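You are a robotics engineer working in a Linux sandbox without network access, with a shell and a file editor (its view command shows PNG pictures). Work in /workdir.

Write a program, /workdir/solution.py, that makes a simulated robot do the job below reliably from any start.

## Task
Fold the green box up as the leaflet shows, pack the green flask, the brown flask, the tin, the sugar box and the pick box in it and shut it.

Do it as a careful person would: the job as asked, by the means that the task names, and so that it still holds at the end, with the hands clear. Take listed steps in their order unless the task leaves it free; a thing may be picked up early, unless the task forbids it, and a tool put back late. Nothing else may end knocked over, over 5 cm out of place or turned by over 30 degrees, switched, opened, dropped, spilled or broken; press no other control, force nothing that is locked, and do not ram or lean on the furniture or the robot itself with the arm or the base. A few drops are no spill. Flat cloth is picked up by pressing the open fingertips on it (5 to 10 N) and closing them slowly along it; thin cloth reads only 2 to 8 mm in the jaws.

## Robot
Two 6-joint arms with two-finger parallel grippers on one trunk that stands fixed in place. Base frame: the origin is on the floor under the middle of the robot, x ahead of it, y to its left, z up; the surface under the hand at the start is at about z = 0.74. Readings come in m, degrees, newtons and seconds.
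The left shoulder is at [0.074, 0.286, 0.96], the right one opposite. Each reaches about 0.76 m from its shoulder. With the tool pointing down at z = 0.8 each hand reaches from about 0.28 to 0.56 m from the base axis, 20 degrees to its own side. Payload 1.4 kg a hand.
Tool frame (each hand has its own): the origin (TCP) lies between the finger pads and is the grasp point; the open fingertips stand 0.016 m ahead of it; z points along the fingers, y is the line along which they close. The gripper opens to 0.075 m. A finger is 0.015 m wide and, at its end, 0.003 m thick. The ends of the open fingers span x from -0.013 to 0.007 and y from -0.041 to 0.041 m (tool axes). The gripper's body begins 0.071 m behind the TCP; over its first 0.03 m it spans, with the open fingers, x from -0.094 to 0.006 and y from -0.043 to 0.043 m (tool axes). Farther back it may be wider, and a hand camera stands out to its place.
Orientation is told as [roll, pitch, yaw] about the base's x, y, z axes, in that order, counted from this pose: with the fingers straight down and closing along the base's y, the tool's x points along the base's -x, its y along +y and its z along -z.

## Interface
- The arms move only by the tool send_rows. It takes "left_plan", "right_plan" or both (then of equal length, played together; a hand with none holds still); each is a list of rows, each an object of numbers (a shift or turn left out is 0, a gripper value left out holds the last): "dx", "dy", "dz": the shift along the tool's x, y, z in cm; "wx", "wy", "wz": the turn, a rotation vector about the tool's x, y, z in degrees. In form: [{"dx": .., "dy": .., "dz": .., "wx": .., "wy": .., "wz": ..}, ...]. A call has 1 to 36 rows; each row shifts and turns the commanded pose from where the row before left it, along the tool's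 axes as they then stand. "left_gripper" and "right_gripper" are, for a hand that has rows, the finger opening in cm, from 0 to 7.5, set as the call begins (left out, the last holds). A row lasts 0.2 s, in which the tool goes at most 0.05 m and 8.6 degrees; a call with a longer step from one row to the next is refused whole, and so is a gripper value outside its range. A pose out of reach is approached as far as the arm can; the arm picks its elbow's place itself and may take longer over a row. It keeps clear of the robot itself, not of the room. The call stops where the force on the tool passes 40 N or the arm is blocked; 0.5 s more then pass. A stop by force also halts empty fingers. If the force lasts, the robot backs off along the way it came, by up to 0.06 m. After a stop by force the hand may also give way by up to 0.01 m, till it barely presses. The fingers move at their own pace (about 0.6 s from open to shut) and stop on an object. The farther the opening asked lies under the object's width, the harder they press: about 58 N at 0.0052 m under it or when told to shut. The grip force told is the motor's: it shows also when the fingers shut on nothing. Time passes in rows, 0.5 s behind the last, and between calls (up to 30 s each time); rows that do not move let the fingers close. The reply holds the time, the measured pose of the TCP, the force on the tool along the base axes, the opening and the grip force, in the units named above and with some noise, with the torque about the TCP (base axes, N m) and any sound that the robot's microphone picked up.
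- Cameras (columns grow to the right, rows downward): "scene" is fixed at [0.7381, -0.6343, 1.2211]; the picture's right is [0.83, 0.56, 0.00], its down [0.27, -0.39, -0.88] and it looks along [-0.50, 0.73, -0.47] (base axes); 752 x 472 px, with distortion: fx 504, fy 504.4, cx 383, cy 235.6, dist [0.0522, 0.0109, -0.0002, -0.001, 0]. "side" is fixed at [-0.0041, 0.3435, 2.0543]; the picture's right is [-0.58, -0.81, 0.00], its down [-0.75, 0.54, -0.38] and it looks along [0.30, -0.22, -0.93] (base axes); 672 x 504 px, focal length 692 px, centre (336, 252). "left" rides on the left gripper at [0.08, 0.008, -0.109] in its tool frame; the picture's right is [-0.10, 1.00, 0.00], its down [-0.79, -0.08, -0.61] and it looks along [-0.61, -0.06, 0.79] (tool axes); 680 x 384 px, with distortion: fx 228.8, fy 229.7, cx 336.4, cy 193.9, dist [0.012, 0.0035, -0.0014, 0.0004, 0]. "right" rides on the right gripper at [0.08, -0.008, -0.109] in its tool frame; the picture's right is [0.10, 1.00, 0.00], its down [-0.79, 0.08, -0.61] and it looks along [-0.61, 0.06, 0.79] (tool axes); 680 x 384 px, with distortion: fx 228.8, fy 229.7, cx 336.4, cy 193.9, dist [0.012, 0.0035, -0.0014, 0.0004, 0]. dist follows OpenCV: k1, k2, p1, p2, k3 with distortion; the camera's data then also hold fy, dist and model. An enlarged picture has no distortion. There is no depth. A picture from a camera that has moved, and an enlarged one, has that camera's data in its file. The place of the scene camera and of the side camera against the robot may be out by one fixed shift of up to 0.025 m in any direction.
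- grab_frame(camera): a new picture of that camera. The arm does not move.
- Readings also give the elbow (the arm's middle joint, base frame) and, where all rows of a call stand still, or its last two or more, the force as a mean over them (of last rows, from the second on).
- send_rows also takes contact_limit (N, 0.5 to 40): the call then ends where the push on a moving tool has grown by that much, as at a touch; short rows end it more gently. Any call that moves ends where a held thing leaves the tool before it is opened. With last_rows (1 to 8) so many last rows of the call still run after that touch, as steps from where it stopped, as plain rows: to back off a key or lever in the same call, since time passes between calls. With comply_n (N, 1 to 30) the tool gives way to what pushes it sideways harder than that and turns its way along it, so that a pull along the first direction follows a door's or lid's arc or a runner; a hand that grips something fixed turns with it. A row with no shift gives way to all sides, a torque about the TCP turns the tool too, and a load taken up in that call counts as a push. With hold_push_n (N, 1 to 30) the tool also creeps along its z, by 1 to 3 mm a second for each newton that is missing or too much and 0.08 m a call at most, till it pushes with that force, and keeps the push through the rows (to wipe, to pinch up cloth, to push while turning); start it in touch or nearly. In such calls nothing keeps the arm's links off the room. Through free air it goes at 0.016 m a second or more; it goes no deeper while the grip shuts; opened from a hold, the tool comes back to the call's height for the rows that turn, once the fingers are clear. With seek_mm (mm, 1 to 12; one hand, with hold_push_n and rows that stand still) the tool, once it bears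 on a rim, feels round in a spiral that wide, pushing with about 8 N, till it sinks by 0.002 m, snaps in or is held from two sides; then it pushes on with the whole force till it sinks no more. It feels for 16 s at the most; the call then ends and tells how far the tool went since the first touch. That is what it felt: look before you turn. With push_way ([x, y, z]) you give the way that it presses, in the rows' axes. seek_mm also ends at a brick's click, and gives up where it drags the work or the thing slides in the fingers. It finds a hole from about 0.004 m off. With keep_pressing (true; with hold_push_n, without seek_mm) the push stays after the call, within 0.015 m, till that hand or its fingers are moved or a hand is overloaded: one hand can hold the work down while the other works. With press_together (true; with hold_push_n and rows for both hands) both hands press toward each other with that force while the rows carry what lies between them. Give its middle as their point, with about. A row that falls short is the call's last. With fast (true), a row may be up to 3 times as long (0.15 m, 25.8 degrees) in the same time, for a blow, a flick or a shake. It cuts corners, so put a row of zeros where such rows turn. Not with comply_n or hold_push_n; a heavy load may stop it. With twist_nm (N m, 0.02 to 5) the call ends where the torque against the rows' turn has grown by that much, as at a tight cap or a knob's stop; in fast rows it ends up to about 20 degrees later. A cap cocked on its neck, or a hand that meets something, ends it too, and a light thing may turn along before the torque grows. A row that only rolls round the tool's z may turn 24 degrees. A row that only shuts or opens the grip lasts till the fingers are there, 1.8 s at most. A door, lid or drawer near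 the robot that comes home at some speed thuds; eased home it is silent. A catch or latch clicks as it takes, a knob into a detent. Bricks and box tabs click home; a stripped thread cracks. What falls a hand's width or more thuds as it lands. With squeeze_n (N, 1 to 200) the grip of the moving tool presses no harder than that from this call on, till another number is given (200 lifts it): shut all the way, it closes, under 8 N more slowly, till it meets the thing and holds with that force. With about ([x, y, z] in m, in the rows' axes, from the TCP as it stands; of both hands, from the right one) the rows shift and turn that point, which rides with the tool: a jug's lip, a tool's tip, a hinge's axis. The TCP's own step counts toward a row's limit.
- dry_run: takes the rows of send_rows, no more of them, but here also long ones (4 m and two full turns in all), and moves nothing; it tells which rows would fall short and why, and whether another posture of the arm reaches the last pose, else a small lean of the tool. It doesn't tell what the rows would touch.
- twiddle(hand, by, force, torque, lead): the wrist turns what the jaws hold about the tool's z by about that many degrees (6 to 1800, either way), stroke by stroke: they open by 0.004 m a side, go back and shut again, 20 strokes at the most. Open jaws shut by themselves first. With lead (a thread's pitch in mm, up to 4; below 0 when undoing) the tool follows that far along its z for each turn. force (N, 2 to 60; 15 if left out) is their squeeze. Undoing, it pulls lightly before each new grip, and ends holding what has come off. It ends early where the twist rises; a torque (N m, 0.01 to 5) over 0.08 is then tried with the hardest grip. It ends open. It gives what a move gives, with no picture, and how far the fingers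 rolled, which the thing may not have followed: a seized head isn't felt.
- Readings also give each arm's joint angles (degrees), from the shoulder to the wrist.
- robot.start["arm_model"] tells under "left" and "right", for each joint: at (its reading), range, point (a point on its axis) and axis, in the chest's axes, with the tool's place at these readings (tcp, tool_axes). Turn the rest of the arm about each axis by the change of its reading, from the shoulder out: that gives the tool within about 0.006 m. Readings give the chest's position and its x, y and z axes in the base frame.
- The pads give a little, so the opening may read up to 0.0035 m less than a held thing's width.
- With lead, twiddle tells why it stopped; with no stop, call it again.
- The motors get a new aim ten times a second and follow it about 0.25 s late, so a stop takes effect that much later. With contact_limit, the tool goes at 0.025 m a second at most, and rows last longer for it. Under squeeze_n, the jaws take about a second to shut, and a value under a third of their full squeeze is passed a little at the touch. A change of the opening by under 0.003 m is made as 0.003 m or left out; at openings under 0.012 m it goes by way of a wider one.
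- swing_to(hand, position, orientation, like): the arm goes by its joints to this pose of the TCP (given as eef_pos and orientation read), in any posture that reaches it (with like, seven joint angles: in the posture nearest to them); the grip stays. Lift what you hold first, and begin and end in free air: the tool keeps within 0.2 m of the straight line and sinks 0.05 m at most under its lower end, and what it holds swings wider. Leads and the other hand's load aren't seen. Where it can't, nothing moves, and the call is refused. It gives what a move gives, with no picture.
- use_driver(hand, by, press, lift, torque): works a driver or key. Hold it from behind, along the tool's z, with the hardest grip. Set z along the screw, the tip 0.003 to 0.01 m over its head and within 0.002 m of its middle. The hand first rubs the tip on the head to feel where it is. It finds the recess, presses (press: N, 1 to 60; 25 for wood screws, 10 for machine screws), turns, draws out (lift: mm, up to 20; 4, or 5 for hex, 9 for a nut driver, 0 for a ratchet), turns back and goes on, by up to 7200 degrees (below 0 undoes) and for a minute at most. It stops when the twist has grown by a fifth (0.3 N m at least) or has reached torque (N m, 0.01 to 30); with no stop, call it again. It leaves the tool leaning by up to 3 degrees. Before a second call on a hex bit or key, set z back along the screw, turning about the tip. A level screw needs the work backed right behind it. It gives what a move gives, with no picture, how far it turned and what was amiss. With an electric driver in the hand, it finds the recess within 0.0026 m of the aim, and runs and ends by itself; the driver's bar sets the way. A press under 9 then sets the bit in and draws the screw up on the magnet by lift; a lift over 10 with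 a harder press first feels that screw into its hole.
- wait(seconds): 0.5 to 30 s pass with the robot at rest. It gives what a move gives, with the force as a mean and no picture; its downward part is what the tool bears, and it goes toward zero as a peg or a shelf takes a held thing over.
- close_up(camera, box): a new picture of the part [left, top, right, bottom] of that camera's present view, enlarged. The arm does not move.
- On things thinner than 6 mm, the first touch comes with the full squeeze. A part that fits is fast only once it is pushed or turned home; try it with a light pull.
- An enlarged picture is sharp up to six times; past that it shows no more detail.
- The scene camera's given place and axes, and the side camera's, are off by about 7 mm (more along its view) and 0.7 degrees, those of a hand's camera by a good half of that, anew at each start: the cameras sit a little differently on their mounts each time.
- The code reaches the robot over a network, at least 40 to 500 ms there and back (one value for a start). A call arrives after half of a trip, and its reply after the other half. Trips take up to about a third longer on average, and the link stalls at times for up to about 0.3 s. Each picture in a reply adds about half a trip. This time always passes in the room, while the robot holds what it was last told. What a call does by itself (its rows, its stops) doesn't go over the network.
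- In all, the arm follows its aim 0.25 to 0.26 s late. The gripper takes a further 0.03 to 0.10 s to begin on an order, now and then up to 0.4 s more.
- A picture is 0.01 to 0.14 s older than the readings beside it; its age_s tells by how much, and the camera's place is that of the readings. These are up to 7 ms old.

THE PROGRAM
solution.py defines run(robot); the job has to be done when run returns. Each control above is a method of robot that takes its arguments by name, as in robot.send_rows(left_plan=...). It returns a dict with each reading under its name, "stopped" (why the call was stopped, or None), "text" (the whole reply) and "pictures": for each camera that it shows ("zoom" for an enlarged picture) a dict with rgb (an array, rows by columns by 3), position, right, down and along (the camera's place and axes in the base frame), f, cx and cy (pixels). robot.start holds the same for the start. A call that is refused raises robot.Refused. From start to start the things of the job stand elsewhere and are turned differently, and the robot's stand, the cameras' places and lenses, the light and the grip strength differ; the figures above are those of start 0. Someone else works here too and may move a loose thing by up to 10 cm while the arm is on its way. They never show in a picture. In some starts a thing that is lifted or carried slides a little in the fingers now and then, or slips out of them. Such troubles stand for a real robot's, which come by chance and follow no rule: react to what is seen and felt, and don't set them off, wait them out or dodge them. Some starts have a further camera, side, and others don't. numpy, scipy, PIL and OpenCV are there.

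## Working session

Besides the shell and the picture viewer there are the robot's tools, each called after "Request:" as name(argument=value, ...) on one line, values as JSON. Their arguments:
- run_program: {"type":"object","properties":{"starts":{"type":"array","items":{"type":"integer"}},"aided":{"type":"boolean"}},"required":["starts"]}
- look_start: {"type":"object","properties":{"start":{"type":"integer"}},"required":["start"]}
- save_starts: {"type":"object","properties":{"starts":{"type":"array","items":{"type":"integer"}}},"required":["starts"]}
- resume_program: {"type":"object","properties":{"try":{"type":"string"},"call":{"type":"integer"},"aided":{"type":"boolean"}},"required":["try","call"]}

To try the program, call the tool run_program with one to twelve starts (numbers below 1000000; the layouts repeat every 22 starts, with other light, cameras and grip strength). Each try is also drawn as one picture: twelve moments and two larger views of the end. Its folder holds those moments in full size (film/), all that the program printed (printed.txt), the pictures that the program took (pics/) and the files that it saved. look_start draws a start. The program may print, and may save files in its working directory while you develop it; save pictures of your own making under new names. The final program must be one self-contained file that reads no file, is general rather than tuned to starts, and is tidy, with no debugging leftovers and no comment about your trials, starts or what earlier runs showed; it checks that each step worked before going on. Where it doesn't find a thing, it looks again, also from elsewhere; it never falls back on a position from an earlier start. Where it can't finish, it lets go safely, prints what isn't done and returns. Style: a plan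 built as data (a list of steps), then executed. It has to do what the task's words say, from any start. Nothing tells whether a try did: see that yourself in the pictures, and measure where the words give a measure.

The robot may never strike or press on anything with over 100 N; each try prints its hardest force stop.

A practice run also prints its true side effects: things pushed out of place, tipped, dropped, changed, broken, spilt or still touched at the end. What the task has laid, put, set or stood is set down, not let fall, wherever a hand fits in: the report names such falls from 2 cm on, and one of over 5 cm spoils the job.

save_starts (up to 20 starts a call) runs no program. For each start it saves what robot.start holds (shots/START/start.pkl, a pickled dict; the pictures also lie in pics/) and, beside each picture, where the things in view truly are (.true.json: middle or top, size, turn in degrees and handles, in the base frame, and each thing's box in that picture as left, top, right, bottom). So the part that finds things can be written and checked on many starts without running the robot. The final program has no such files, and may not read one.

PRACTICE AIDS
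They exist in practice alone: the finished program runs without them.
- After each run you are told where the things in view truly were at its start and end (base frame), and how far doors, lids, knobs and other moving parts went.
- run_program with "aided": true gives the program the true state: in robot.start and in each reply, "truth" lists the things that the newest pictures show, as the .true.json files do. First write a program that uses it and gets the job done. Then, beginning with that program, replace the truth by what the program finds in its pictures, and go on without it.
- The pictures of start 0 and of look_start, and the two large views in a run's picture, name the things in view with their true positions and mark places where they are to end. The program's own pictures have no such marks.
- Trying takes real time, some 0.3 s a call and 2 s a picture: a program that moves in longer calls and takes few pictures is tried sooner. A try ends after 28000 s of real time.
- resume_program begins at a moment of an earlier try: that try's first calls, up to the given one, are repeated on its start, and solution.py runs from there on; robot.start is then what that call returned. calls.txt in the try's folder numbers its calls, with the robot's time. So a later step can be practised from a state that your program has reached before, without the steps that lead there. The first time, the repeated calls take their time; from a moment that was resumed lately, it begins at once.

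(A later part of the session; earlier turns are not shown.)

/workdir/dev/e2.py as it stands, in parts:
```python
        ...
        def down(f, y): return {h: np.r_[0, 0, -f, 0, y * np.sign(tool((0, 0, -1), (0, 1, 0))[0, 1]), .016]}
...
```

View /workdir/pics/v.png

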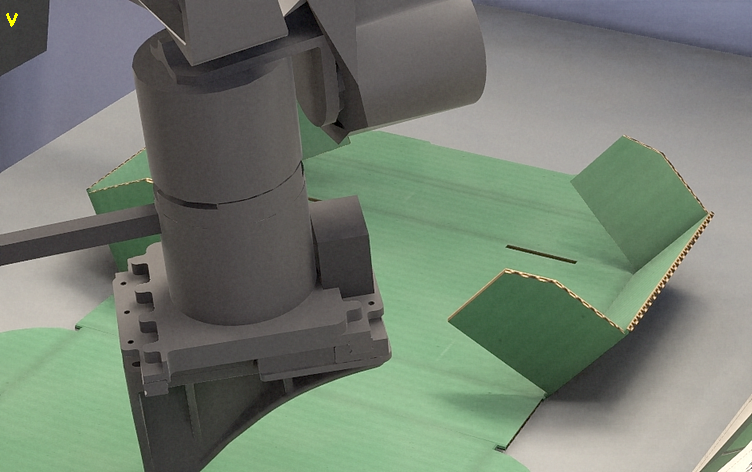

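```bash
cd /workdir
for d in runs/01[45]*; do echo "== $d"; grep -n "far side=\(1[0-9][0-9]\|[6-9][0-9]\)" $d/printed.txt | cut -c1-190 | head -16; done
```

```text
== runs/014_start0
4:th 70 F[-4.3  0.3  2. ] l tip [107.   1.  39.] err [-20.   1.   0.] F [9.9, -0.5, -1.6] w 0.0 45N | box [0.325, 0.249, 0.742] -179.0 t0, far side=87
5:th 90 F[-2.2 -0.4  3.1] l tip [51.  6. 42.] err [-57.   6.  -1.] F [6.0, 0.1, -1.1] w 0.0 44N | box [0.318, 0.247, 0.742] -178.0 t0, far side=102
6:th 110 F[ 0.6 -0.8  0.7] l tip [-7. 13. 40.] err [-97.  13.  -2.] F [5.4, -0.5, -2.2] w 0.0 45N | box [0.318, 0.247, 0.742] -178.0 t0, far side=64
7:th 130 F[ 0.4 -0.5 -0.3] l tip [-31.  15.  25.] err [-108.   14.  -12.] F [4.5, 0.2, -2.6] w 0.0 44N | box [0.318, 0.247, 0.742] -178.0 t0, far side=64
8:th 150 F[ 0.3 -1.   0.1] l tip [-29.  13.   7.] err [-95.  13. -19.] F [3.9, 0.4, -2.1] w 0.0 44N | box [0.318, 0.247, 0.742] -178.0 t0, far side=64
9:th 165 F[ 1.3 -0.4 -6.5] l tip [-23.  12.  -1.] err [-85.  12. -17.] F [0.4, -0.1, 10.1] w 0.0 45N | box [0.318, 0.247, 0.741] -178.0 t0, far side=64
10:th 180 F[  3.7   0.6 -18. ] l tip [-22.  12.  -1.] err [-82.  12.  -6.] F [1.6, -0.4, 22.8] w 0.0 45N | box [0.318, 0.247, 0.741] -178.0 t0, far side=64
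== runs/015_start0
4:th 70 F[-3.3  0.1  2.3] l tip [127.  -1.  36.] err [-2. -1. -3.] F [7.8, 0.1, -1.5] w 0.0 0N | box [0.329, 0.25, 0.744] 180.0 t1, far side=72, lid=1
5:th 90 F[-3.7 -0.1  1.9] l tip [106.  -0.  36.] err [-4. -0. -4.] F [10.4, 0.1, -2.2] w 0.0 0N | box [0.329, 0.25, 0.742] 180.0 t0, far side=95
6:th 105 F[-3.3 -0.2  0.6] l tip [89.  1. 35.] err [-11.   1.  -5.] F [9.8, -0.6, -1.4] w 0.0 0N | box [0.328, 0.251, 0.742] 180.0 t0, far side=120
7:th 120 F[-3.1 -0.1 -0.2] l tip [76.  1. 32.] err [-13.   1.  -5.] F [8.5, 0.0, -1.1] w 0.0 0N | box [0.328, 0.251, 0.742] 180.0 t0, far side=135
8:th 135 F[-3.2  0.  -4.2] l tip [75.  1. 31.] err [-6.  1. -1.] F [8.5, 0.6, 2.6] w 0.0 0N | box [0.328, 0.251, 0.742] 180.0 t0, far back ear=-2, far front ear=-2, far side=137
9:th 150 F[-2.4  0.1 -7.3] l tip [73.  1. 29.] err [-1.  1.  5.] F [7.7, -0.9, 5.8] w 0.0 0N | box [0.328, 0.251, 0.741] 180.0 t0, far back ear=-6, far front ear=-6, far side=140
10:th 165 F[ -1.6  -0.1 -10. ] l tip [76.  1. 22.] err [6. 1. 8.] F [3.0, -0.2, 15.9] w 0.0 0N | box [0.328, 0.251, 0.741] 180.0 t0, far back ear=-12, far front ear=-12, far side=142
11:th 180 F[ -1.   -0.5 -11.8] l tip [88.  1. 13.] err [20.  1.  9.] F [2.9, 0.9, 15.2] w 0.0 0N | box [0.328, 0.251, 0.741] 180.0 t0, far back ear=-16, far front ear=-15, far side=143
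12:th 180 F[ -1.5  -0.7 -15.6] l tip [88.  1. 10.] err [20.  1.  5.] F [2.8, 1.7, 18.1] w 0.0 0N | box [0.328, 0.251, 0.741] 180.0 t0, far back ear=-16, far front ear=-15, far side=143
14:free l tip [137.  -1.  41.] err [-4. -1. -4.] F [6.3, -1.1, -1.6] w 0.0 0N | box [0.328, 0.251, 0.742] 180.0 t0, far back ear=-3, far front ear=-3, far side=83
15:wait l tip [137.   1.  42.] err [-5.  1. -3.] F [4.7, -0.8, -1.4] w 0.0 0N | box [0.328, 0.251, 0.742] 180.0 t0, far back ear=-3, far front ear=-3, far side=83
16:held l tip [89. -1. 12.] err [21. -1.  8.] F [2.0, 0.6, 14.1] w 0.0 0N | box [0.328, 0.251, 0.741] 180.0 t0, far back ear=-13, far front ear=-13, far side=142
17:free l tip [138.  -1.  42.] err [-3. -1. -3.] F [5.6, -1.2, -2.0] w 0.0 0N | box [0.328, 0.251, 0.742] 180.0 t0, far back ear=-4, far front ear=-3, far side=84
```

```bash
cd /workdir && wc -l dev/*.py && cat dev/mk.sh && cat dev/kin.py dev/model.py
```

```text
  114 dev/core.py
    7 dev/e1.py
   24 dev/e2.py
   17 dev/e3.py
    9 dev/e4.py
   14 dev/e5.py
   29 dev/exp.py
  110 dev/hands.py
   90 dev/job.py
   74 dev/kin.py
   19 dev/lib.py
   44 dev/mock.py
  118 dev/model.py
   60 dev/plan.py
    8 dev/v.py
  737 total
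#!/bin/bash
cd /workdir; cat dev/kin.py dev/model.py dev/core.py dev/hands.py dev/job.py dev/exp.py "$@" > solution.py
import numpy as np, cv2, time, pickle
from scipy import ndimage
from scipy.optimize import least_squares
from scipy.spatial.transform import Rotation as Rot
np.set_printoptions(precision=4, suppress=True, linewidth=170)
HANDS = ("left", "right")
DOWN = np.diag([-1.0, 1.0, -1.0])
def unit(v):
    v = np.asarray(v, float); return v / np.linalg.norm(v)
def rot(axis, deg):
    return cv2.Rodrigues(unit(axis) * np.radians(deg))[0]
def pose(R=np.eye(3), p=(0, 0, 0)):
    T = np.eye(4); T[:3, :3] = R; T[:3, 3] = p; return T
def inv(T):
    return pose(T[:3, :3].T, -T[:3, :3].T @ T[:3, 3])
def apply(T, p):
    return np.asarray(p, float) @ T[:3, :3].T + T[:3, 3]
def rotvec(R):
    return np.degrees(Rot.from_matrix(R).as_rotvec())
def rpy(o):
    return Rot.from_euler("xyz", o, degrees=True).as_matrix() @ DOWN
def read_pose(r, h):
    return pose(rpy(r[h + "_orientation"]), r[h + "_eef_pos"])
def blend(A, B, t):
    w = Rot.from_matrix(A[:3, :3].T @ B[:3, :3]).as_rotvec()
    return pose(A[:3, :3] @ Rot.from_rotvec(w * t).as_matrix(), A[:3, 3] * (1 - t) + B[:3, 3] * t)
LIM = np.array([[-148, 173], [-88, 118], [2, 175], [-88, 88], [2, 178], [-118, 118.]])
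def chain(h):
    s = 1 if h == "left" else -1
    P = np.array([[.06, .3*s, .96], [.08, .3*s, .96], [.08, .3*s, 1.224], [.02, .3*s, 1.469], [.02, .3*s, 1.543], [.02, .3*s, 1.543]])
    A = np.array([[0, 0, -s], [0, 1, 0], [0, 1, 0], [0, 1, 0], [-s, 0, 0], [0, 1, 0.]])
    T = pose(np.array([[1, 0, 0], [0, 0, s], [0, -s, 0.]]).T, [.064, .1337*s, 1.543])
    return P, A, T
def fk(h, q, full=False):
    P, A, T = chain(h); M = np.eye(4); pts = []; ax = []
    for p, a, t in zip(P, A, q):
        pts.append(apply(M, p)); ax.append(M[:3, :3] @ a)
        R = rot(a, t); M = M @ pose(R, p - R @ p)
    return (M @ T, np.array(pts), np.array(ax)) if full else M @ T
def ik(h, T):
    s = 1 if h == "left" else -1
    x, z = T[:3, 0], T[:3, 2]
    W = T[:3, 3] - .044 * x - .1663 * z - [.06, .3 * s, .96]
    az = np.arctan2(W[1], W[0]); e = np.array([np.cos(az), np.sin(az), 0]); n = np.array([-e[1], e[0], 0])
    phi = np.arctan2(z @ e, z[2])
    if phi < -1: phi += 2*np.pi
    q5 = np.degrees(np.arccos(np.clip(-s * (z @ n), -1, 1)))
    r, hh = W @ e - .02 - .074 * np.sin(phi), W[2] - .074 * np.cos(phi)
    l1, l2 = .264, np.hypot(.06, .245); d = np.hypot(r, hh)
    c = (d*d - l1*l1 - l2*l2) / (2*l1*l2)
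    b = np.arccos(np.clip(c, -1, 1))
    q2 = np.arctan2(r, hh) - np.arctan2(l2*np.sin(b), l1 + l2*np.cos(b))
    q3 = b + np.arctan2(.06, .245)
    a5 = np.cos(phi) * e - np.sin(phi) * np.array([0, 0, 1.])
    q6 = np.degrees(np.arctan2(np.cross(a5, x) @ (-s * z), a5 @ x))
    q = np.array([-s*np.degrees(az), np.degrees(q2), np.degrees(q3), np.degrees(phi - q2 - q3), q5, q6])
    margin = min((q - LIM[:, 0]).min(), (LIM[:, 1] - q).min(), (l1 + l2 - d) * 1000)
    return q, margin
def joints(r, h):
    return np.delete(r[h + "_joint angles"], 2)
def tool(z, x):
    z = unit(z); x = np.asarray(x, float); x = unit(x - z * (x @ z))
    return np.column_stack([x, np.cross(z, x), z])
def cam_pose(pic):
    R = np.column_stack([pic["right"], pic["down"], pic["along"]])
    U, _, V = np.linalg.svd(R)
    return pose(U @ V, pic["position"])
def project(pic, P, C=None):
    Q = apply(inv(cam_pose(pic) if C is None else C), P)
    z = np.maximum(Q[..., 2], 1e-4); x, y = Q[..., 0] / z, Q[..., 1] / z
    k1, k2, p1, p2, k3 = pic.get("dist", (0,) * 5)
    r = np.minimum(x*x + y*y, 9); k = 1 + r * (k1 + r * (k2 + r * k3))
    x, y = x*k + 2*p1*x*y + p2*(r + 2*x*x), y*k + p1*(r + 2*y*y) + 2*p2*x*y
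    return np.stack([pic["f"] * x + pic["cx"], pic.get("fy", pic["f"]) * y + pic["cy"]], -1)
TABLE = 0.74
THICK = 0.0028
def _mirror(half):
    return half + [(-u, v) for u, v in half[::-1]]
def _panels():
    P = {"base": (None, None, None, _mirror([(106.4, -81.6), (106.4, 81.8)])),
         "front": ("base", (0, 81.8), (1, 0), _mirror([(107.8, 81.8), (107.8, 135)])),
         "top": ("front", (0, 135), (1, 0), _mirror([(103.6, 135), (103.6, 142)])),
         "inner": ("top", (0, 142), (1, 0), _mirror([(103.3, 142), (100.3, 192.2), (77, 192.2), (74.5, 195.5), (44, 195.5), (41.5, 192.2)])),
         "back": ("base", (0, -81.6), (-1, 0), _mirror([(106.4, -134.6), (106.4, -81.6)])),
         "lid": ("back", (0, -134.6), (-1, 0), _mirror([(102.4, -287.5), (102.4, -134.6)])),
         "flap": ("lid", (0, -287.5), (-1, 0), _mirror([(85.3, -331.5), (98, -287.5)]))}
    for n, s in (("far", 1), ("near", -1)):
        def side(points): return [(s * u, v) for u, v in points][::s]
        P[n] = ("base", (s * 106.4, 0), (0, -s), side([(106.4, -78.3), (159.5, -78.3), (159.5, 78.3), (106.4, 78.3)]))
        P[n + " front ear"] = (n, (s * 133, 78.3), (1, 0), side([(110, 78.3), (157.5, 78.3), (157.5, 118), (147.5, 138), (110, 138)]))
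        P[n + " back ear"] = (n, (s * 133, -78.3), (-1, 0), side([(110, -138), (147.5, -138), (157.5, -118), (157.5, -78.3), (110, -78.3)]))
        P[n + " wing"] = ("lid", (s * 101.9, -211), (0, -s), side([(101.9, -280.7), (146.8, -262), (146.8, -189.5), (137.5, -171), (129, -158), (120, -148.8), (110.5, -142.8), (101.9, -140.8)]))
    return P
PANELS = _panels()
OUTLINE = {n: np.array([(u / 1000, v / 1000, 0) for u, v in p[3]]) for n, p in PANELS.items()}
def frames(B, angles):
    F = {"base": B}
    for n, (parent, at, axis, _) in PANELS.items():
        if parent:
            R = rot((*axis, 0), angles.get(n, 0)); c = np.array([*at, 0]) / 1000
            F[n] = F[parent] @ pose(R, c - R @ c)
    return F
def inside(poly, P):
    a, b = poly[:, None, :2], np.roll(poly, -1, 0)[:, None, :2]
    x, y = P[None, :, 0], P[None, :, 1]
    cross = ((a[..., 1] > y) != (b[..., 1] > y)) & (x < (b[..., 0] - a[..., 0]) * (y - a[..., 1]) / (b[..., 1] - a[..., 1] + 1e-12) + a[..., 0])
    return cross.sum(0) % 2 == 1
def hits(F, eye, P):
    """For rays from eye through P: per panel the ray parameter of the hit (inf if none)."""
    out = []
    for n in PANELS:
        I = inv(F[n]); e = apply(I, eye); d = apply(I, P) - e
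        t = -e[2] / np.where(np.abs(d[:, 2]) < 1e-9, 1e-9, d[:, 2])
        out.append(np.where((t > 0) & inside(OUTLINE[n], e + d * t[:, None]), t, np.inf))
    return np.array(out)
def _samples(gap=0.006):
    S = []
    for i, (n, poly) in enumerate(OUTLINE.items()):
        for a, b in zip(poly, np.roll(poly, -1, 0)):
            L = np.linalg.norm(b - a); k = int(round(L / gap))
            if L < 0.008: continue
            t = (b - a) / L
            for s in (np.arange(k) + .5) / k:
                S.append((i, *(a + (b - a) * s), *t, t[1], -t[0], 0))
    S = np.array(S)
    return S[:, 0].astype(int), S[:, 1:4], S[:, 4:7], S[:, 7:10]
S_PANEL, S_POINT, S_ALONG, S_OUT = _samples()
def greenness(rgb):
    f = cv2.GaussianBlur(rgb.astype(np.float32), (0, 0), 0.7)
    return f[..., 1] - 0.5 * (f[..., 0] + f[..., 2])
def draw_model(pic, F, C=None, colour=(255, 0, 255), im=None, k=1):
    im = cv2.resize(pic["rgb"], None, fx=k, fy=k, interpolation=cv2.INTER_CUBIC) if im is None else im
    C = cam_pose(pic) if C is None else C
    T = np.array(list(F[n] for n in PANELS))[S_PANEL]
    up = np.sign(np.einsum("ni,ni->n", C[:3, 3] - T[:, :3, 3], T[:, :3, 2]))
    P = np.einsum("nij,nj->ni", T[:, :3, :3], S_POINT) + T[:, :3, 3] + T[:, :3, 2] * up[:, None] * THICK / 2
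    vis = (hits(F, C[:3, 3], P).min(0) > 0.995) & (apply(inv(C), P)[:, 2] > .02)
    for x, y in (project(pic, P[vis], C) + .5) * k - .5:
        if abs(x) < 5000 and abs(y) < 5000: cv2.circle(im, (int(round(x)), int(round(y))), 1, colour, -1)
    return im
def nudge(T, d):
    return T @ pose(Rot.from_rotvec(d[3:]).as_matrix(), d[:3])
def edge_matches(pic, C, F, reach):
    """Outline samples that stand against something not green, and the green border found near each."""
    if "green" not in pic:
        pic["green"] = greenness(pic["rgb"])
    G = pic["green"]; H, W = G.shape; eye = C[:3, 3]
    T = np.array([F[n] for n in PANELS])[S_PANEL]
    up = np.sign(np.einsum("ni,ni->n", eye - T[:, :3, 3], T[:, :3, 2]))
    local = S_POINT + np.outer(up, [0, 0, THICK / 2])
    P, A, O = [np.einsum("nij,nj->ni", T[:, :3, :3], v) for v in (local, S_ALONG, S_OUT)]
    P = P + T[:, :3, 3]
    xy = project(pic, P, C); t = project(pic, P + A * 1e-3, C) - xy
    n = np.column_stack([t[:, 1], -t[:, 0]]); n /= np.linalg.norm(n, axis=1)[:, None] + 1e-12
    o = np.einsum("ni,ni->n", project(pic, P + O * 1e-3, C) - xy, n); n *= np.sign(o)[:, None]
    ray = P - eye; dist = np.linalg.norm(ray, axis=1)
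    N = np.cross(A, ray); N /= np.linalg.norm(N, axis=1)[:, None] + 1e-12; N *= np.sign(np.einsum("ni,ni->n", N, O))[:, None]
    ok = (apply(inv(C), P)[:, 2] > .03) & (xy[:, 0] > 3) & (xy[:, 0] < W - 4) & (xy[:, 1] > 3) & (xy[:, 1] < H - 4)
    idx = np.flatnonzero(ok)
    if len(idx):
        gap = np.maximum(.004, 3 * dist[idx] / pic["f"])[:, None]
        free = np.isinf(hits(F, eye, P[idx] + N[idx] * gap).min(0)) & np.isinf(hits(F, eye, P[idx] + N[idx] * gap * 2).min(0))
        idx = idx[free]
    if not len(idx):
        return idx, local[idx], xy[idx], n[idx], np.zeros(0), 0
    s = np.arange(-reach - 3, reach + 3.01, .5)
    Q = (xy[idx, None] + n[idx, None] * s[None, :, None]).astype(np.float32)
    prof = cv2.remap(G, Q[..., 0], Q[..., 1], cv2.INTER_LINEAR, borderMode=cv2.BORDER_REPLICATE)
    drop = prof[:, :-4] - prof[:, 4:]; s2 = s[2:-2]
    level = np.maximum(np.percentile(prof[:, :6], 70), 8)
    score = drop * np.exp(-0.5 * (s2 / (reach * .8 + 1)) ** 2)
    j = np.clip(score.argmax(1), 1, len(s2) - 2); r = np.arange(len(idx))
    a, b, c = drop[r, j - 1], drop[r, j], drop[r, j + 1]
    off = s2[j] + .5 * np.clip(.5 * (a - c) / np.minimum(a - 2 * b + c, -1e-6), -1, 1)
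    good = b > 0.15 * level
    total = len(idx); idx = idx[good]
    return idx, local[idx], xy[idx] + n[idx] * off[good, None], n[idx], np.minimum(b[good] / (.4 * level), 1), total
def fit_camera(pic, F, C, reaches=(24, 16, 10, 6, 4, 3, 3), prior=(.02, .1)):
    C0 = C
    for reach in reaches:
        idx, local, target, n, w, total = edge_matches(pic, C, F, reach)
        if len(idx) < 10: return C, 0, 99
        T = np.array([F[k] for k in PANELS])[S_PANEL[idx]]
        P = np.einsum("nij,nj->ni", T[:, :3, :3], local) + T[:, :3, 3]
        def res(C): return np.einsum("ni,ni->n", project(pic, P, C) - target, n)
        for it in range(4):
            r = res(C); J = np.column_stack([(res(nudge(C, e * 1e-5)) - r) / 1e-5 for e in np.eye(6)])
            ww = w / (1 + (r / (reach / 4)) ** 2) ** 2
            D = inv(C0) @ C; d0 = np.r_[D[:3, 3], np.radians(rotvec(D[:3, :3]))]; L = np.diag(np.repeat(prior, 3) ** -2.)
            C = nudge(C, -np.linalg.solve(J.T @ (J * ww[:, None]) + L, J.T @ (ww * r) + L @ d0))
    r = res(C)
    return C, int((np.abs(r) < 1).sum()), total
```

```bash
cd /workdir && cat dev/core.py dev/hands.py
```

```text
def rays(pic, xy):
    K = np.array([[pic["f"], 0, pic["cx"]], [0, pic.get("fy", pic["f"]), pic["cy"]], [0, 0, 1]])
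    n = cv2.undistortPoints(np.asarray(xy, float).reshape(-1, 1, 2), K, np.array(pic.get("dist", (0,) * 5), float))[:, 0]
    return np.column_stack([n, np.ones(len(n))])
def green_mask(rgb):
    f = cv2.GaussianBlur(rgb.astype(np.float32), (0, 0), 1)
    r, g, b = f[..., 0], f[..., 1], f[..., 2]
    return (g > 1.14 * r + 2) & (g > 1.04 * b + 2) & (g > 30)
def _flat_distance():
    m = np.zeros((800, 1000), np.uint8)
    for poly in OUTLINE.values():
        cv2.fillPoly(m, [np.round((poly[:, 1::-1] * 1000 + [550, 400]) * 16).astype(np.int32)], 1, shift=4)
    m = cv2.morphologyEx(m, cv2.MORPH_CLOSE, np.ones((7, 7), np.uint8))
    return (cv2.distanceTransform(1 - m, cv2.DIST_L2, 5) - cv2.distanceTransform(m, cv2.DIST_L2, 5)) / 1000
FLAT_DISTANCE = _flat_distance()
def flat_distance(P):
    return ndimage.map_coordinates(FLAT_DISTANCE, (P[:, :2] * 1000 + [400, 550]).T, order=1, mode="nearest")
def find_blank(pic, C, guess=None):
    """Pose of the camera in the frame of the flat blank, and the share of the green border that fits."""
    m = cv2.morphologyEx(green_mask(pic["rgb"]).astype(np.uint8), cv2.MORPH_CLOSE, np.ones((5, 5), np.uint8))
    n, lab, stats, _ = cv2.connectedComponentsWithStats(m)
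    if n < 2: return None, 0
    m = (lab == 1 + stats[1:, 4].argmax()).astype(np.uint8)
    xy = max(cv2.findContours(m, cv2.RETR_EXTERNAL, cv2.CHAIN_APPROX_NONE)[0], key=len)[:, 0]
    H, W = m.shape; lum = pic["rgb"].mean(2)
    dark = cv2.morphologyEx(((lum < .62 * np.median(lum[m > 0])) & (m == 0)).astype(np.uint8), cv2.MORPH_OPEN, np.ones((6, 6), np.uint8))
    dark = cv2.dilate(dark, np.ones((9, 9), np.uint8))
    xy = xy[(xy[:, 0] > 2) & (xy[:, 0] < W - 3) & (xy[:, 1] > 2) & (xy[:, 1] < H - 3) & (dark[xy[:, 1], xy[:, 0]] == 0)]
    if len(xy) < 80: return None, 0
    D = rays(pic, xy[::max(1, len(xy) // 250)]); body = np.argwhere(m > 0)[:, ::-1]; Din = rays(pic, body[::max(1, len(body) // 150)])
    def on_card(X, D):
        d = D @ X[:3, :3].T
        return X[:3, 3] + d * ((THICK / 2 - X[2, 3]) / np.minimum(d[:, 2], -.03))[:, None]
    if guess is None:
        X = pose(p=(0, 0, -TABLE)) @ C; P = on_card(X, D); mid = (np.percentile(P, 3, 0) + np.percentile(P, 97, 0)) / 2
        seeds = [pose(p=(0, dv, 0)) @ pose(rot((0, 0, 1), -a)) @ pose(p=-mid * [1, 1, 0]) @ X for a in range(0, 360, 30) for dv in (-.13, -.065, 0)]
    else:
        seeds = [inv(guess) @ C]
    best = (None, -1)
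    for X0 in seeds:
        def place(x): return pose(rot((0, 0, 1), x[2]), (x[0], x[1], 0)) @ nudge(X0, np.r_[0, 0, 0, np.radians(x[3:6])]) + pose(np.zeros((3, 3)), (0, 0, x[6])) - np.diag([0, 0, 0, 1])
        def res(x):
            X = place(x)
            return np.r_[flat_distance(on_card(X, D)), np.maximum(flat_distance(on_card(X, Din)), 0), x[3:6] * .001, x[6] * .3]
        x = np.zeros(7)
        for scale in (.03, .01, .004):
            x = least_squares(res, x, loss="cauchy", f_scale=scale, x_scale=[.01, .01, 2, 2, 2, 2, .01], diff_step=None, max_nfev=15).x
        r = res(x); score = np.mean(np.abs(r[:len(D)]) < .003) - np.mean(r[len(D):-4] > .003)
        if score > best[1]: best = (place(x), score)
    return best
def level(B):
    return pose(rot((0, 0, 1), np.degrees(np.arctan2(B[1, 0] - B[0, 1], B[0, 0] + B[1, 1]))), (B[0, 3], B[1, 3], TABLE + THICK / 2))
def cam_mount(h):
    s = 1 if h == "left" else -1
    return pose(tool((-.61, -.06 * s, .79), (-.0977 * s, .9952, 0)), (.08, .008 * s, -.109))
def gravity_load(h, q):
    T, P, A = fk(h, q, True); mass = (1.5, 1, .5, .9)
    at = ((P[1] + P[2]) / 2, (P[2] + P[3]) / 2, (P[3] + P[4]) / 2, P[4] + T[:3, 2] * .05)
    return T, P, A, np.array([0] + [sum(A[j] @ np.cross(at[k] - P[j], (0, 0, -9.81 * mass[k])) for k in range(j - 1, 4)) for j in range(1, 5)] + [0])
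SAG = np.array([0, .09, .13, .35, .7, 0])
STIFFNESS = np.array([80, 80, 80, 10, 10, 10])
def strain(h, q, load):
    """How far the joints' aim must lie beyond q to exert load: a force (base axes) and its torque arm (tool axes)."""
    T, P, A = fk(h, q, True)
    return np.degrees(np.cross(A, apply(T, load[3:]) - P) @ load[:3] / STIFFNESS)
def friction(h, q, load):
    """By how many degrees each joint trails its aim, and by how many it sags."""
    weight = gravity_load(h, q)[3]; net = weight - np.radians(strain(h, q, load)) * STIFFNESS
    return np.array([.35, .15, .15, .7, .65, .6]) + np.abs(net) * [.15, .15, .19, 1, 1, 0], weight * [0, .03, .06, 0, 0, 0]
LATER = np.array([0, 0, 0, .09, .09, .09])
class Arm:
    """What is known of one arm: where its hand truly is for given joint readings."""
    SIGMA = np.r_[2, 2, 2, 5, 2, 2, 20, 20, 12, .4, .4, 4, 4, 4, .5, .5, .5]
    def __init__(self, name):
        self.name = name; self.x = np.zeros(17); self.seen = []; self.local = None
        self.foot = pose(p=(.06, .3 if name == "left" else -.3, .92))
    def rigid(self, q, x, sag=None):
        sag = gravity_load(self.name, q)[3] * SAG if sag is None else sag
        return nudge(self.foot, np.r_[x[6:9] / 1000, np.radians(x[9:11]), 0]) @ inv(self.foot) @ fk(self.name, q + x[:6] + sag)
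    def mount(self, x=None):
        x = self.x if x is None else x
        return nudge(cam_mount(self.name), np.r_[x[11:14] / 1000, np.radians(x[14:17])])
    @staticmethod
    def kernel(A, B):
        d = (((A[:, None] - B[None]) / [35, 25, 25, 50, 70, 200]) ** 2).sum(-1)
        return np.exp(-d / 2)
    def true_pose(self, q):
        T = self.rigid(q, self.x)
        if self.local is None: return T
        d = (self.kernel(q[None], self.local[0]) @ self.local[1])[0]
        return pose(Rot.from_rotvec(np.radians(d[3:])).as_matrix() @ T[:3, :3], T[:3, 3] + d[:3] / 1000)
    def joints_for(self, T):
        G = T
        for _ in range(5):
            q, margin = ik(self.name, G); N = self.true_pose(q); F = fk(self.name, q)
            G = pose(T[:3, :3] @ N[:3, :3].T @ F[:3, :3], F[:3, 3] + T[:3, 3] - N[:3, 3])
        return ik(self.name, G)
    def learn(self, q, C):
        self.seen.append((q, C, gravity_load(self.name, q)[3] * SAG))
        Q = np.array([s[0] for s in self.seen]); K = self.kernel(Q, Q); I = np.eye(len(Q))
        Ks = [K * s ** 2 + I * n ** 2 for s, n in ((5, .8), (2, .8), (1.5, .8), (.2, .2), (.2, .2), (.2, .2))]
        white = [np.linalg.inv(np.linalg.cholesky(k)) for k in Ks]
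        def errors(x):
            M = inv(self.mount(x)); out = []
            for q, C, sag in self.seen:
                T, N = C @ M, self.rigid(q, x, sag)
                out.append(np.r_[(T[:3, 3] - N[:3, 3]) * 1000, rotvec(T[:3, :3] @ N[:3, :3].T)])
            return np.array(out)
        def res(x):
            E = errors(x)
            return np.concatenate([w @ E[:, i] for i, w in enumerate(white)] + [x / self.SIGMA])
        self.x = least_squares(res, self.x, max_nfev=3).x
        E = errors(self.x); S = (5, 2, 1.5, .2, .2, .2)
        self.local = Q, np.column_stack([S[i] ** 2 * np.linalg.solve(Ks[i], E[:, i]) for i in range(6)])
from collections import namedtuple
TIP = np.array([0, 0, .016])
UP = np.array([0, 0, 1.])
Way = namedtuple("Way", "pose force speed free rest at", defaults=((0, 0, 0), .1, False, 0, TIP))
class Trouble(Exception):
    pass
def attitude(az, a=0, b=0):
    """Fingers down, the camera toward the azimuth az, the hand's top leaning by a toward x and by b toward y."""
    return Rot.from_rotvec(np.radians([-b, a, 0])).as_matrix() @ tool(-UP, rot(UP, az)[:, 0])
def tip_pose(R, p, y=0, x=0):
    return pose(R, np.asarray(p, float) - R @ (x, y, TIP[2]))
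def shifted(T, d):
    return pose(p=d) @ T
class Hands:
    """Moves the hands along true poses, making up for the joints' friction and give."""
    def __init__(self, robot):
        self.robot = robot; self.r = robot.start; self.log = []
        self.arm = {h: Arm(h) for h in HANDS}
        self.cmd, self.aim, self.lead, self.force = {}, {}, {}, {}
        for h in HANDS: self.resync(h)
    def resync(self, h):
        self.cmd[h] = read_pose(self.r, h); self.aim[h] = self.q(h); self.lead[h] = np.zeros(6); self.force[h] = np.r_[0, 0, 0, TIP]
    def q(self, h): return ik(h, read_pose(self.r, h))[0]
    def now(self, h): return self.arm[h].true_pose(self.q(h))
    def goal(self, h): return self.arm[h].true_pose(self.aim[h])
    def camera(self, h): return self.now(h) @ self.arm[h].mount()
    def width(self, h): return self.r[h + "_gripper_width"]
    def felt(self, h):
        """The force that the fingers exert, as the give of the joints tells it."""
        q = self.q(h); T, P, A = fk(h, q, True); trail, sag = friction(h, q, self.force[h]); w = 1 / np.radians(trail)
        give = np.radians(ik(h, self.cmd[h])[0] - q - self.lead[h] * trail + sag)
        return np.linalg.lstsq(np.cross(A, apply(T, self.force[h][3:]) - P) * (w / STIFFNESS)[:, None], give * w, rcond=None)[0]
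    def take(self, r, tag=""):
        if "left_eef_pos" in r: self.r = r
        self.log.append({**self.r, **r, "tag": tag, "pictures": dict(r["pictures"]), "T": {h: self.now(h) for h in HANDS}, "goal": {h: self.goal(h) for h in HANDS}, "aim": dict(self.aim), "lead": dict(self.lead), "cmd": dict(self.cmd), "force": dict(self.force), "mount": {h: self.arm[h].mount() for h in HANDS}, "B": getattr(self, "B", None), "angles": dict(getattr(self, "angles", {}))})
        return r
    def picture(self, cam, tag=""):
        return self.take(self.robot.grab_frame(camera=cam), tag)["pictures"][cam]
    def track(self, h, ways):
        """Per row, the joints' aim and the force to exert."""
        rows = [(self.aim[h], self.force[h])]; last = self.goal(h)
        for w in [ways] if isinstance(ways, Way) else ways:
            to = last if w.pose is None else w.pose; q0, f0 = rows[-1]
            if w.free:
                q1, margin = self.arm[h].joints_for(to)
                n = int(np.abs((q1 - q0) / [4, 4, 5, 6, 6, 8]).max()) + 1
                part = [(q, margin) for q in np.linspace(q0, q1, n + 1)[1:]]
            else:
                D = inv(last) @ to
                n = int(max(np.linalg.norm(D[:3, 3]) / w.speed, np.linalg.norm(rotvec(D[:3, :3])) / 35) / .2) + 1
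                part = [self.arm[h].joints_for(blend(last, to, (k + 1) / n)) for k in range(n)]
            if min(m for _, m in part) < -3: raise Trouble("the %s hand does not reach so far %s" % (h, np.round(min(part, key=lambda p: p[1])[0])))
            rows += [(q, f0 + (np.r_[w.force, w.at] - f0) * (k + 1) / n) for k, (q, _) in enumerate(part)]
            rows += rows[-1:] * w.rest; last = to
        return rows[1:]
    def go(self, left=None, right=None, grips=None, tag="", **options):
        grips = grips or {}
        ways = {h: w for h, w in (("left", left), ("right", right)) if w is not None}
        tracks = {h: self.track(h, w) for h, w in ways.items()}
        for h in grips: tracks.setdefault(h, [(self.aim[h], self.force[h])])
        aims = {h: [] for h in tracks}; count = max(map(len, tracks.values()))
        for h, rows in tracks.items():
            rows = rows + rows[-1:] * (count - len(rows))
            for (q, force), (after, _) in zip(rows, rows[1:] + rows[-1:]):
                self.lead[h] = np.clip(self.lead[h] + 6 * (q - self.aim[h]), -1, 1)
                self.aim[h], self.force[h] = q, force
                aims[h].append(self.command(h, (after - q) / .2))
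        return self.send(aims, grips, tag, **options)
    def command(self, h, rate=0):
        trail, sag = friction(h, self.aim[h], self.force[h])
        q = self.aim[h] + self.lead[h] * trail - sag + strain(h, self.aim[h], self.force[h]) + LATER * rate
        return fk(h, np.clip(q, LIM[:, 0] + .3, LIM[:, 1] - .3))
    def send(self, aims, grips, tag, **options):
        fine = {h: [] for h in aims}; last = dict(self.cmd)
        for row in zip(*aims.values()):
            steps = [inv(last[h]) @ T for h, T in zip(aims, row)]
            n = int(max(max(np.linalg.norm(D[:3, 3]) / .048, np.linalg.norm(rotvec(D[:3, :3])) / 8.4) for D in steps)) + 1
            for h, T in zip(aims, row):
                fine[h] += [blend(last[h], T, (k + 1) / n) for k in range(n)]; last[h] = T
        for first in range(0, len(fine[h]), 36):
            args = {h + "_gripper": float(np.clip(w * 100, 0, 7.5)) for h, w in grips.items()}
            for h in fine:
                args[h + "_plan"] = []
                for T in fine[h][first:first + 36]:
                    D = inv(self.cmd[h]) @ T; self.cmd[h] = T
                    args[h + "_plan"].append(dict(zip(("dx", "dy", "dz", "wx", "wy", "wz"), map(float, [*D[:3, 3] * 100, *rotvec(D[:3, :3])]))))
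            r = self.take(self.robot.send_rows(**args, **options), tag)
            why = r["stopped"] or next((line for line in r["text"].splitlines() if "out of reach" in line), None)
            if why:
                for h in fine: self.resync(h)
                raise Trouble(why)
        return r
    def settle(self, h, tol=.0025, rounds=2):
        """Works off what the friction has left of the way."""
        for _ in range(rounds):
            if np.linalg.norm(self.now(h)[:3, 3] - self.goal(h)[:3, 3]) < tol: return
            e = self.aim[h] - self.q(h); lead = self.lead[h] + e / friction(h, self.aim[h], self.force[h])[0]
            self.lead[h] = np.where(np.abs(e) < .1, self.lead[h], np.where(e * self.lead[h] > 0, lead, np.sign(e) * .75))
            self.send({h: [self.command(h)] * 2}, {}, "settle")
    def eased(self, h, T):
        """T, leaning about the fingertips toward the shoulder as far as the arm needs."""
        tip = apply(T, TIP); axis = np.cross(tip - self.arm[h].foot[:3, 3], UP)
        for lean in range(0, 60, 2):
            E = tip_pose(rot(axis, lean) @ T[:3, :3], tip); q = self.arm[h].joints_for(E)[0]
            if q[2] > 38: break
        return E
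    def over(self, h, T, height=.09):
        """The ways up from where the hand is, across at that height over the table and down to T."""
        def high(T): return self.eased(h, shifted(T, UP * max(0, TABLE + height - apply(T, TIP)[2])))
        return [Way(None), Way(high(self.goal(h))), Way(high(T), free=True), Way(T, speed=.08)]
```

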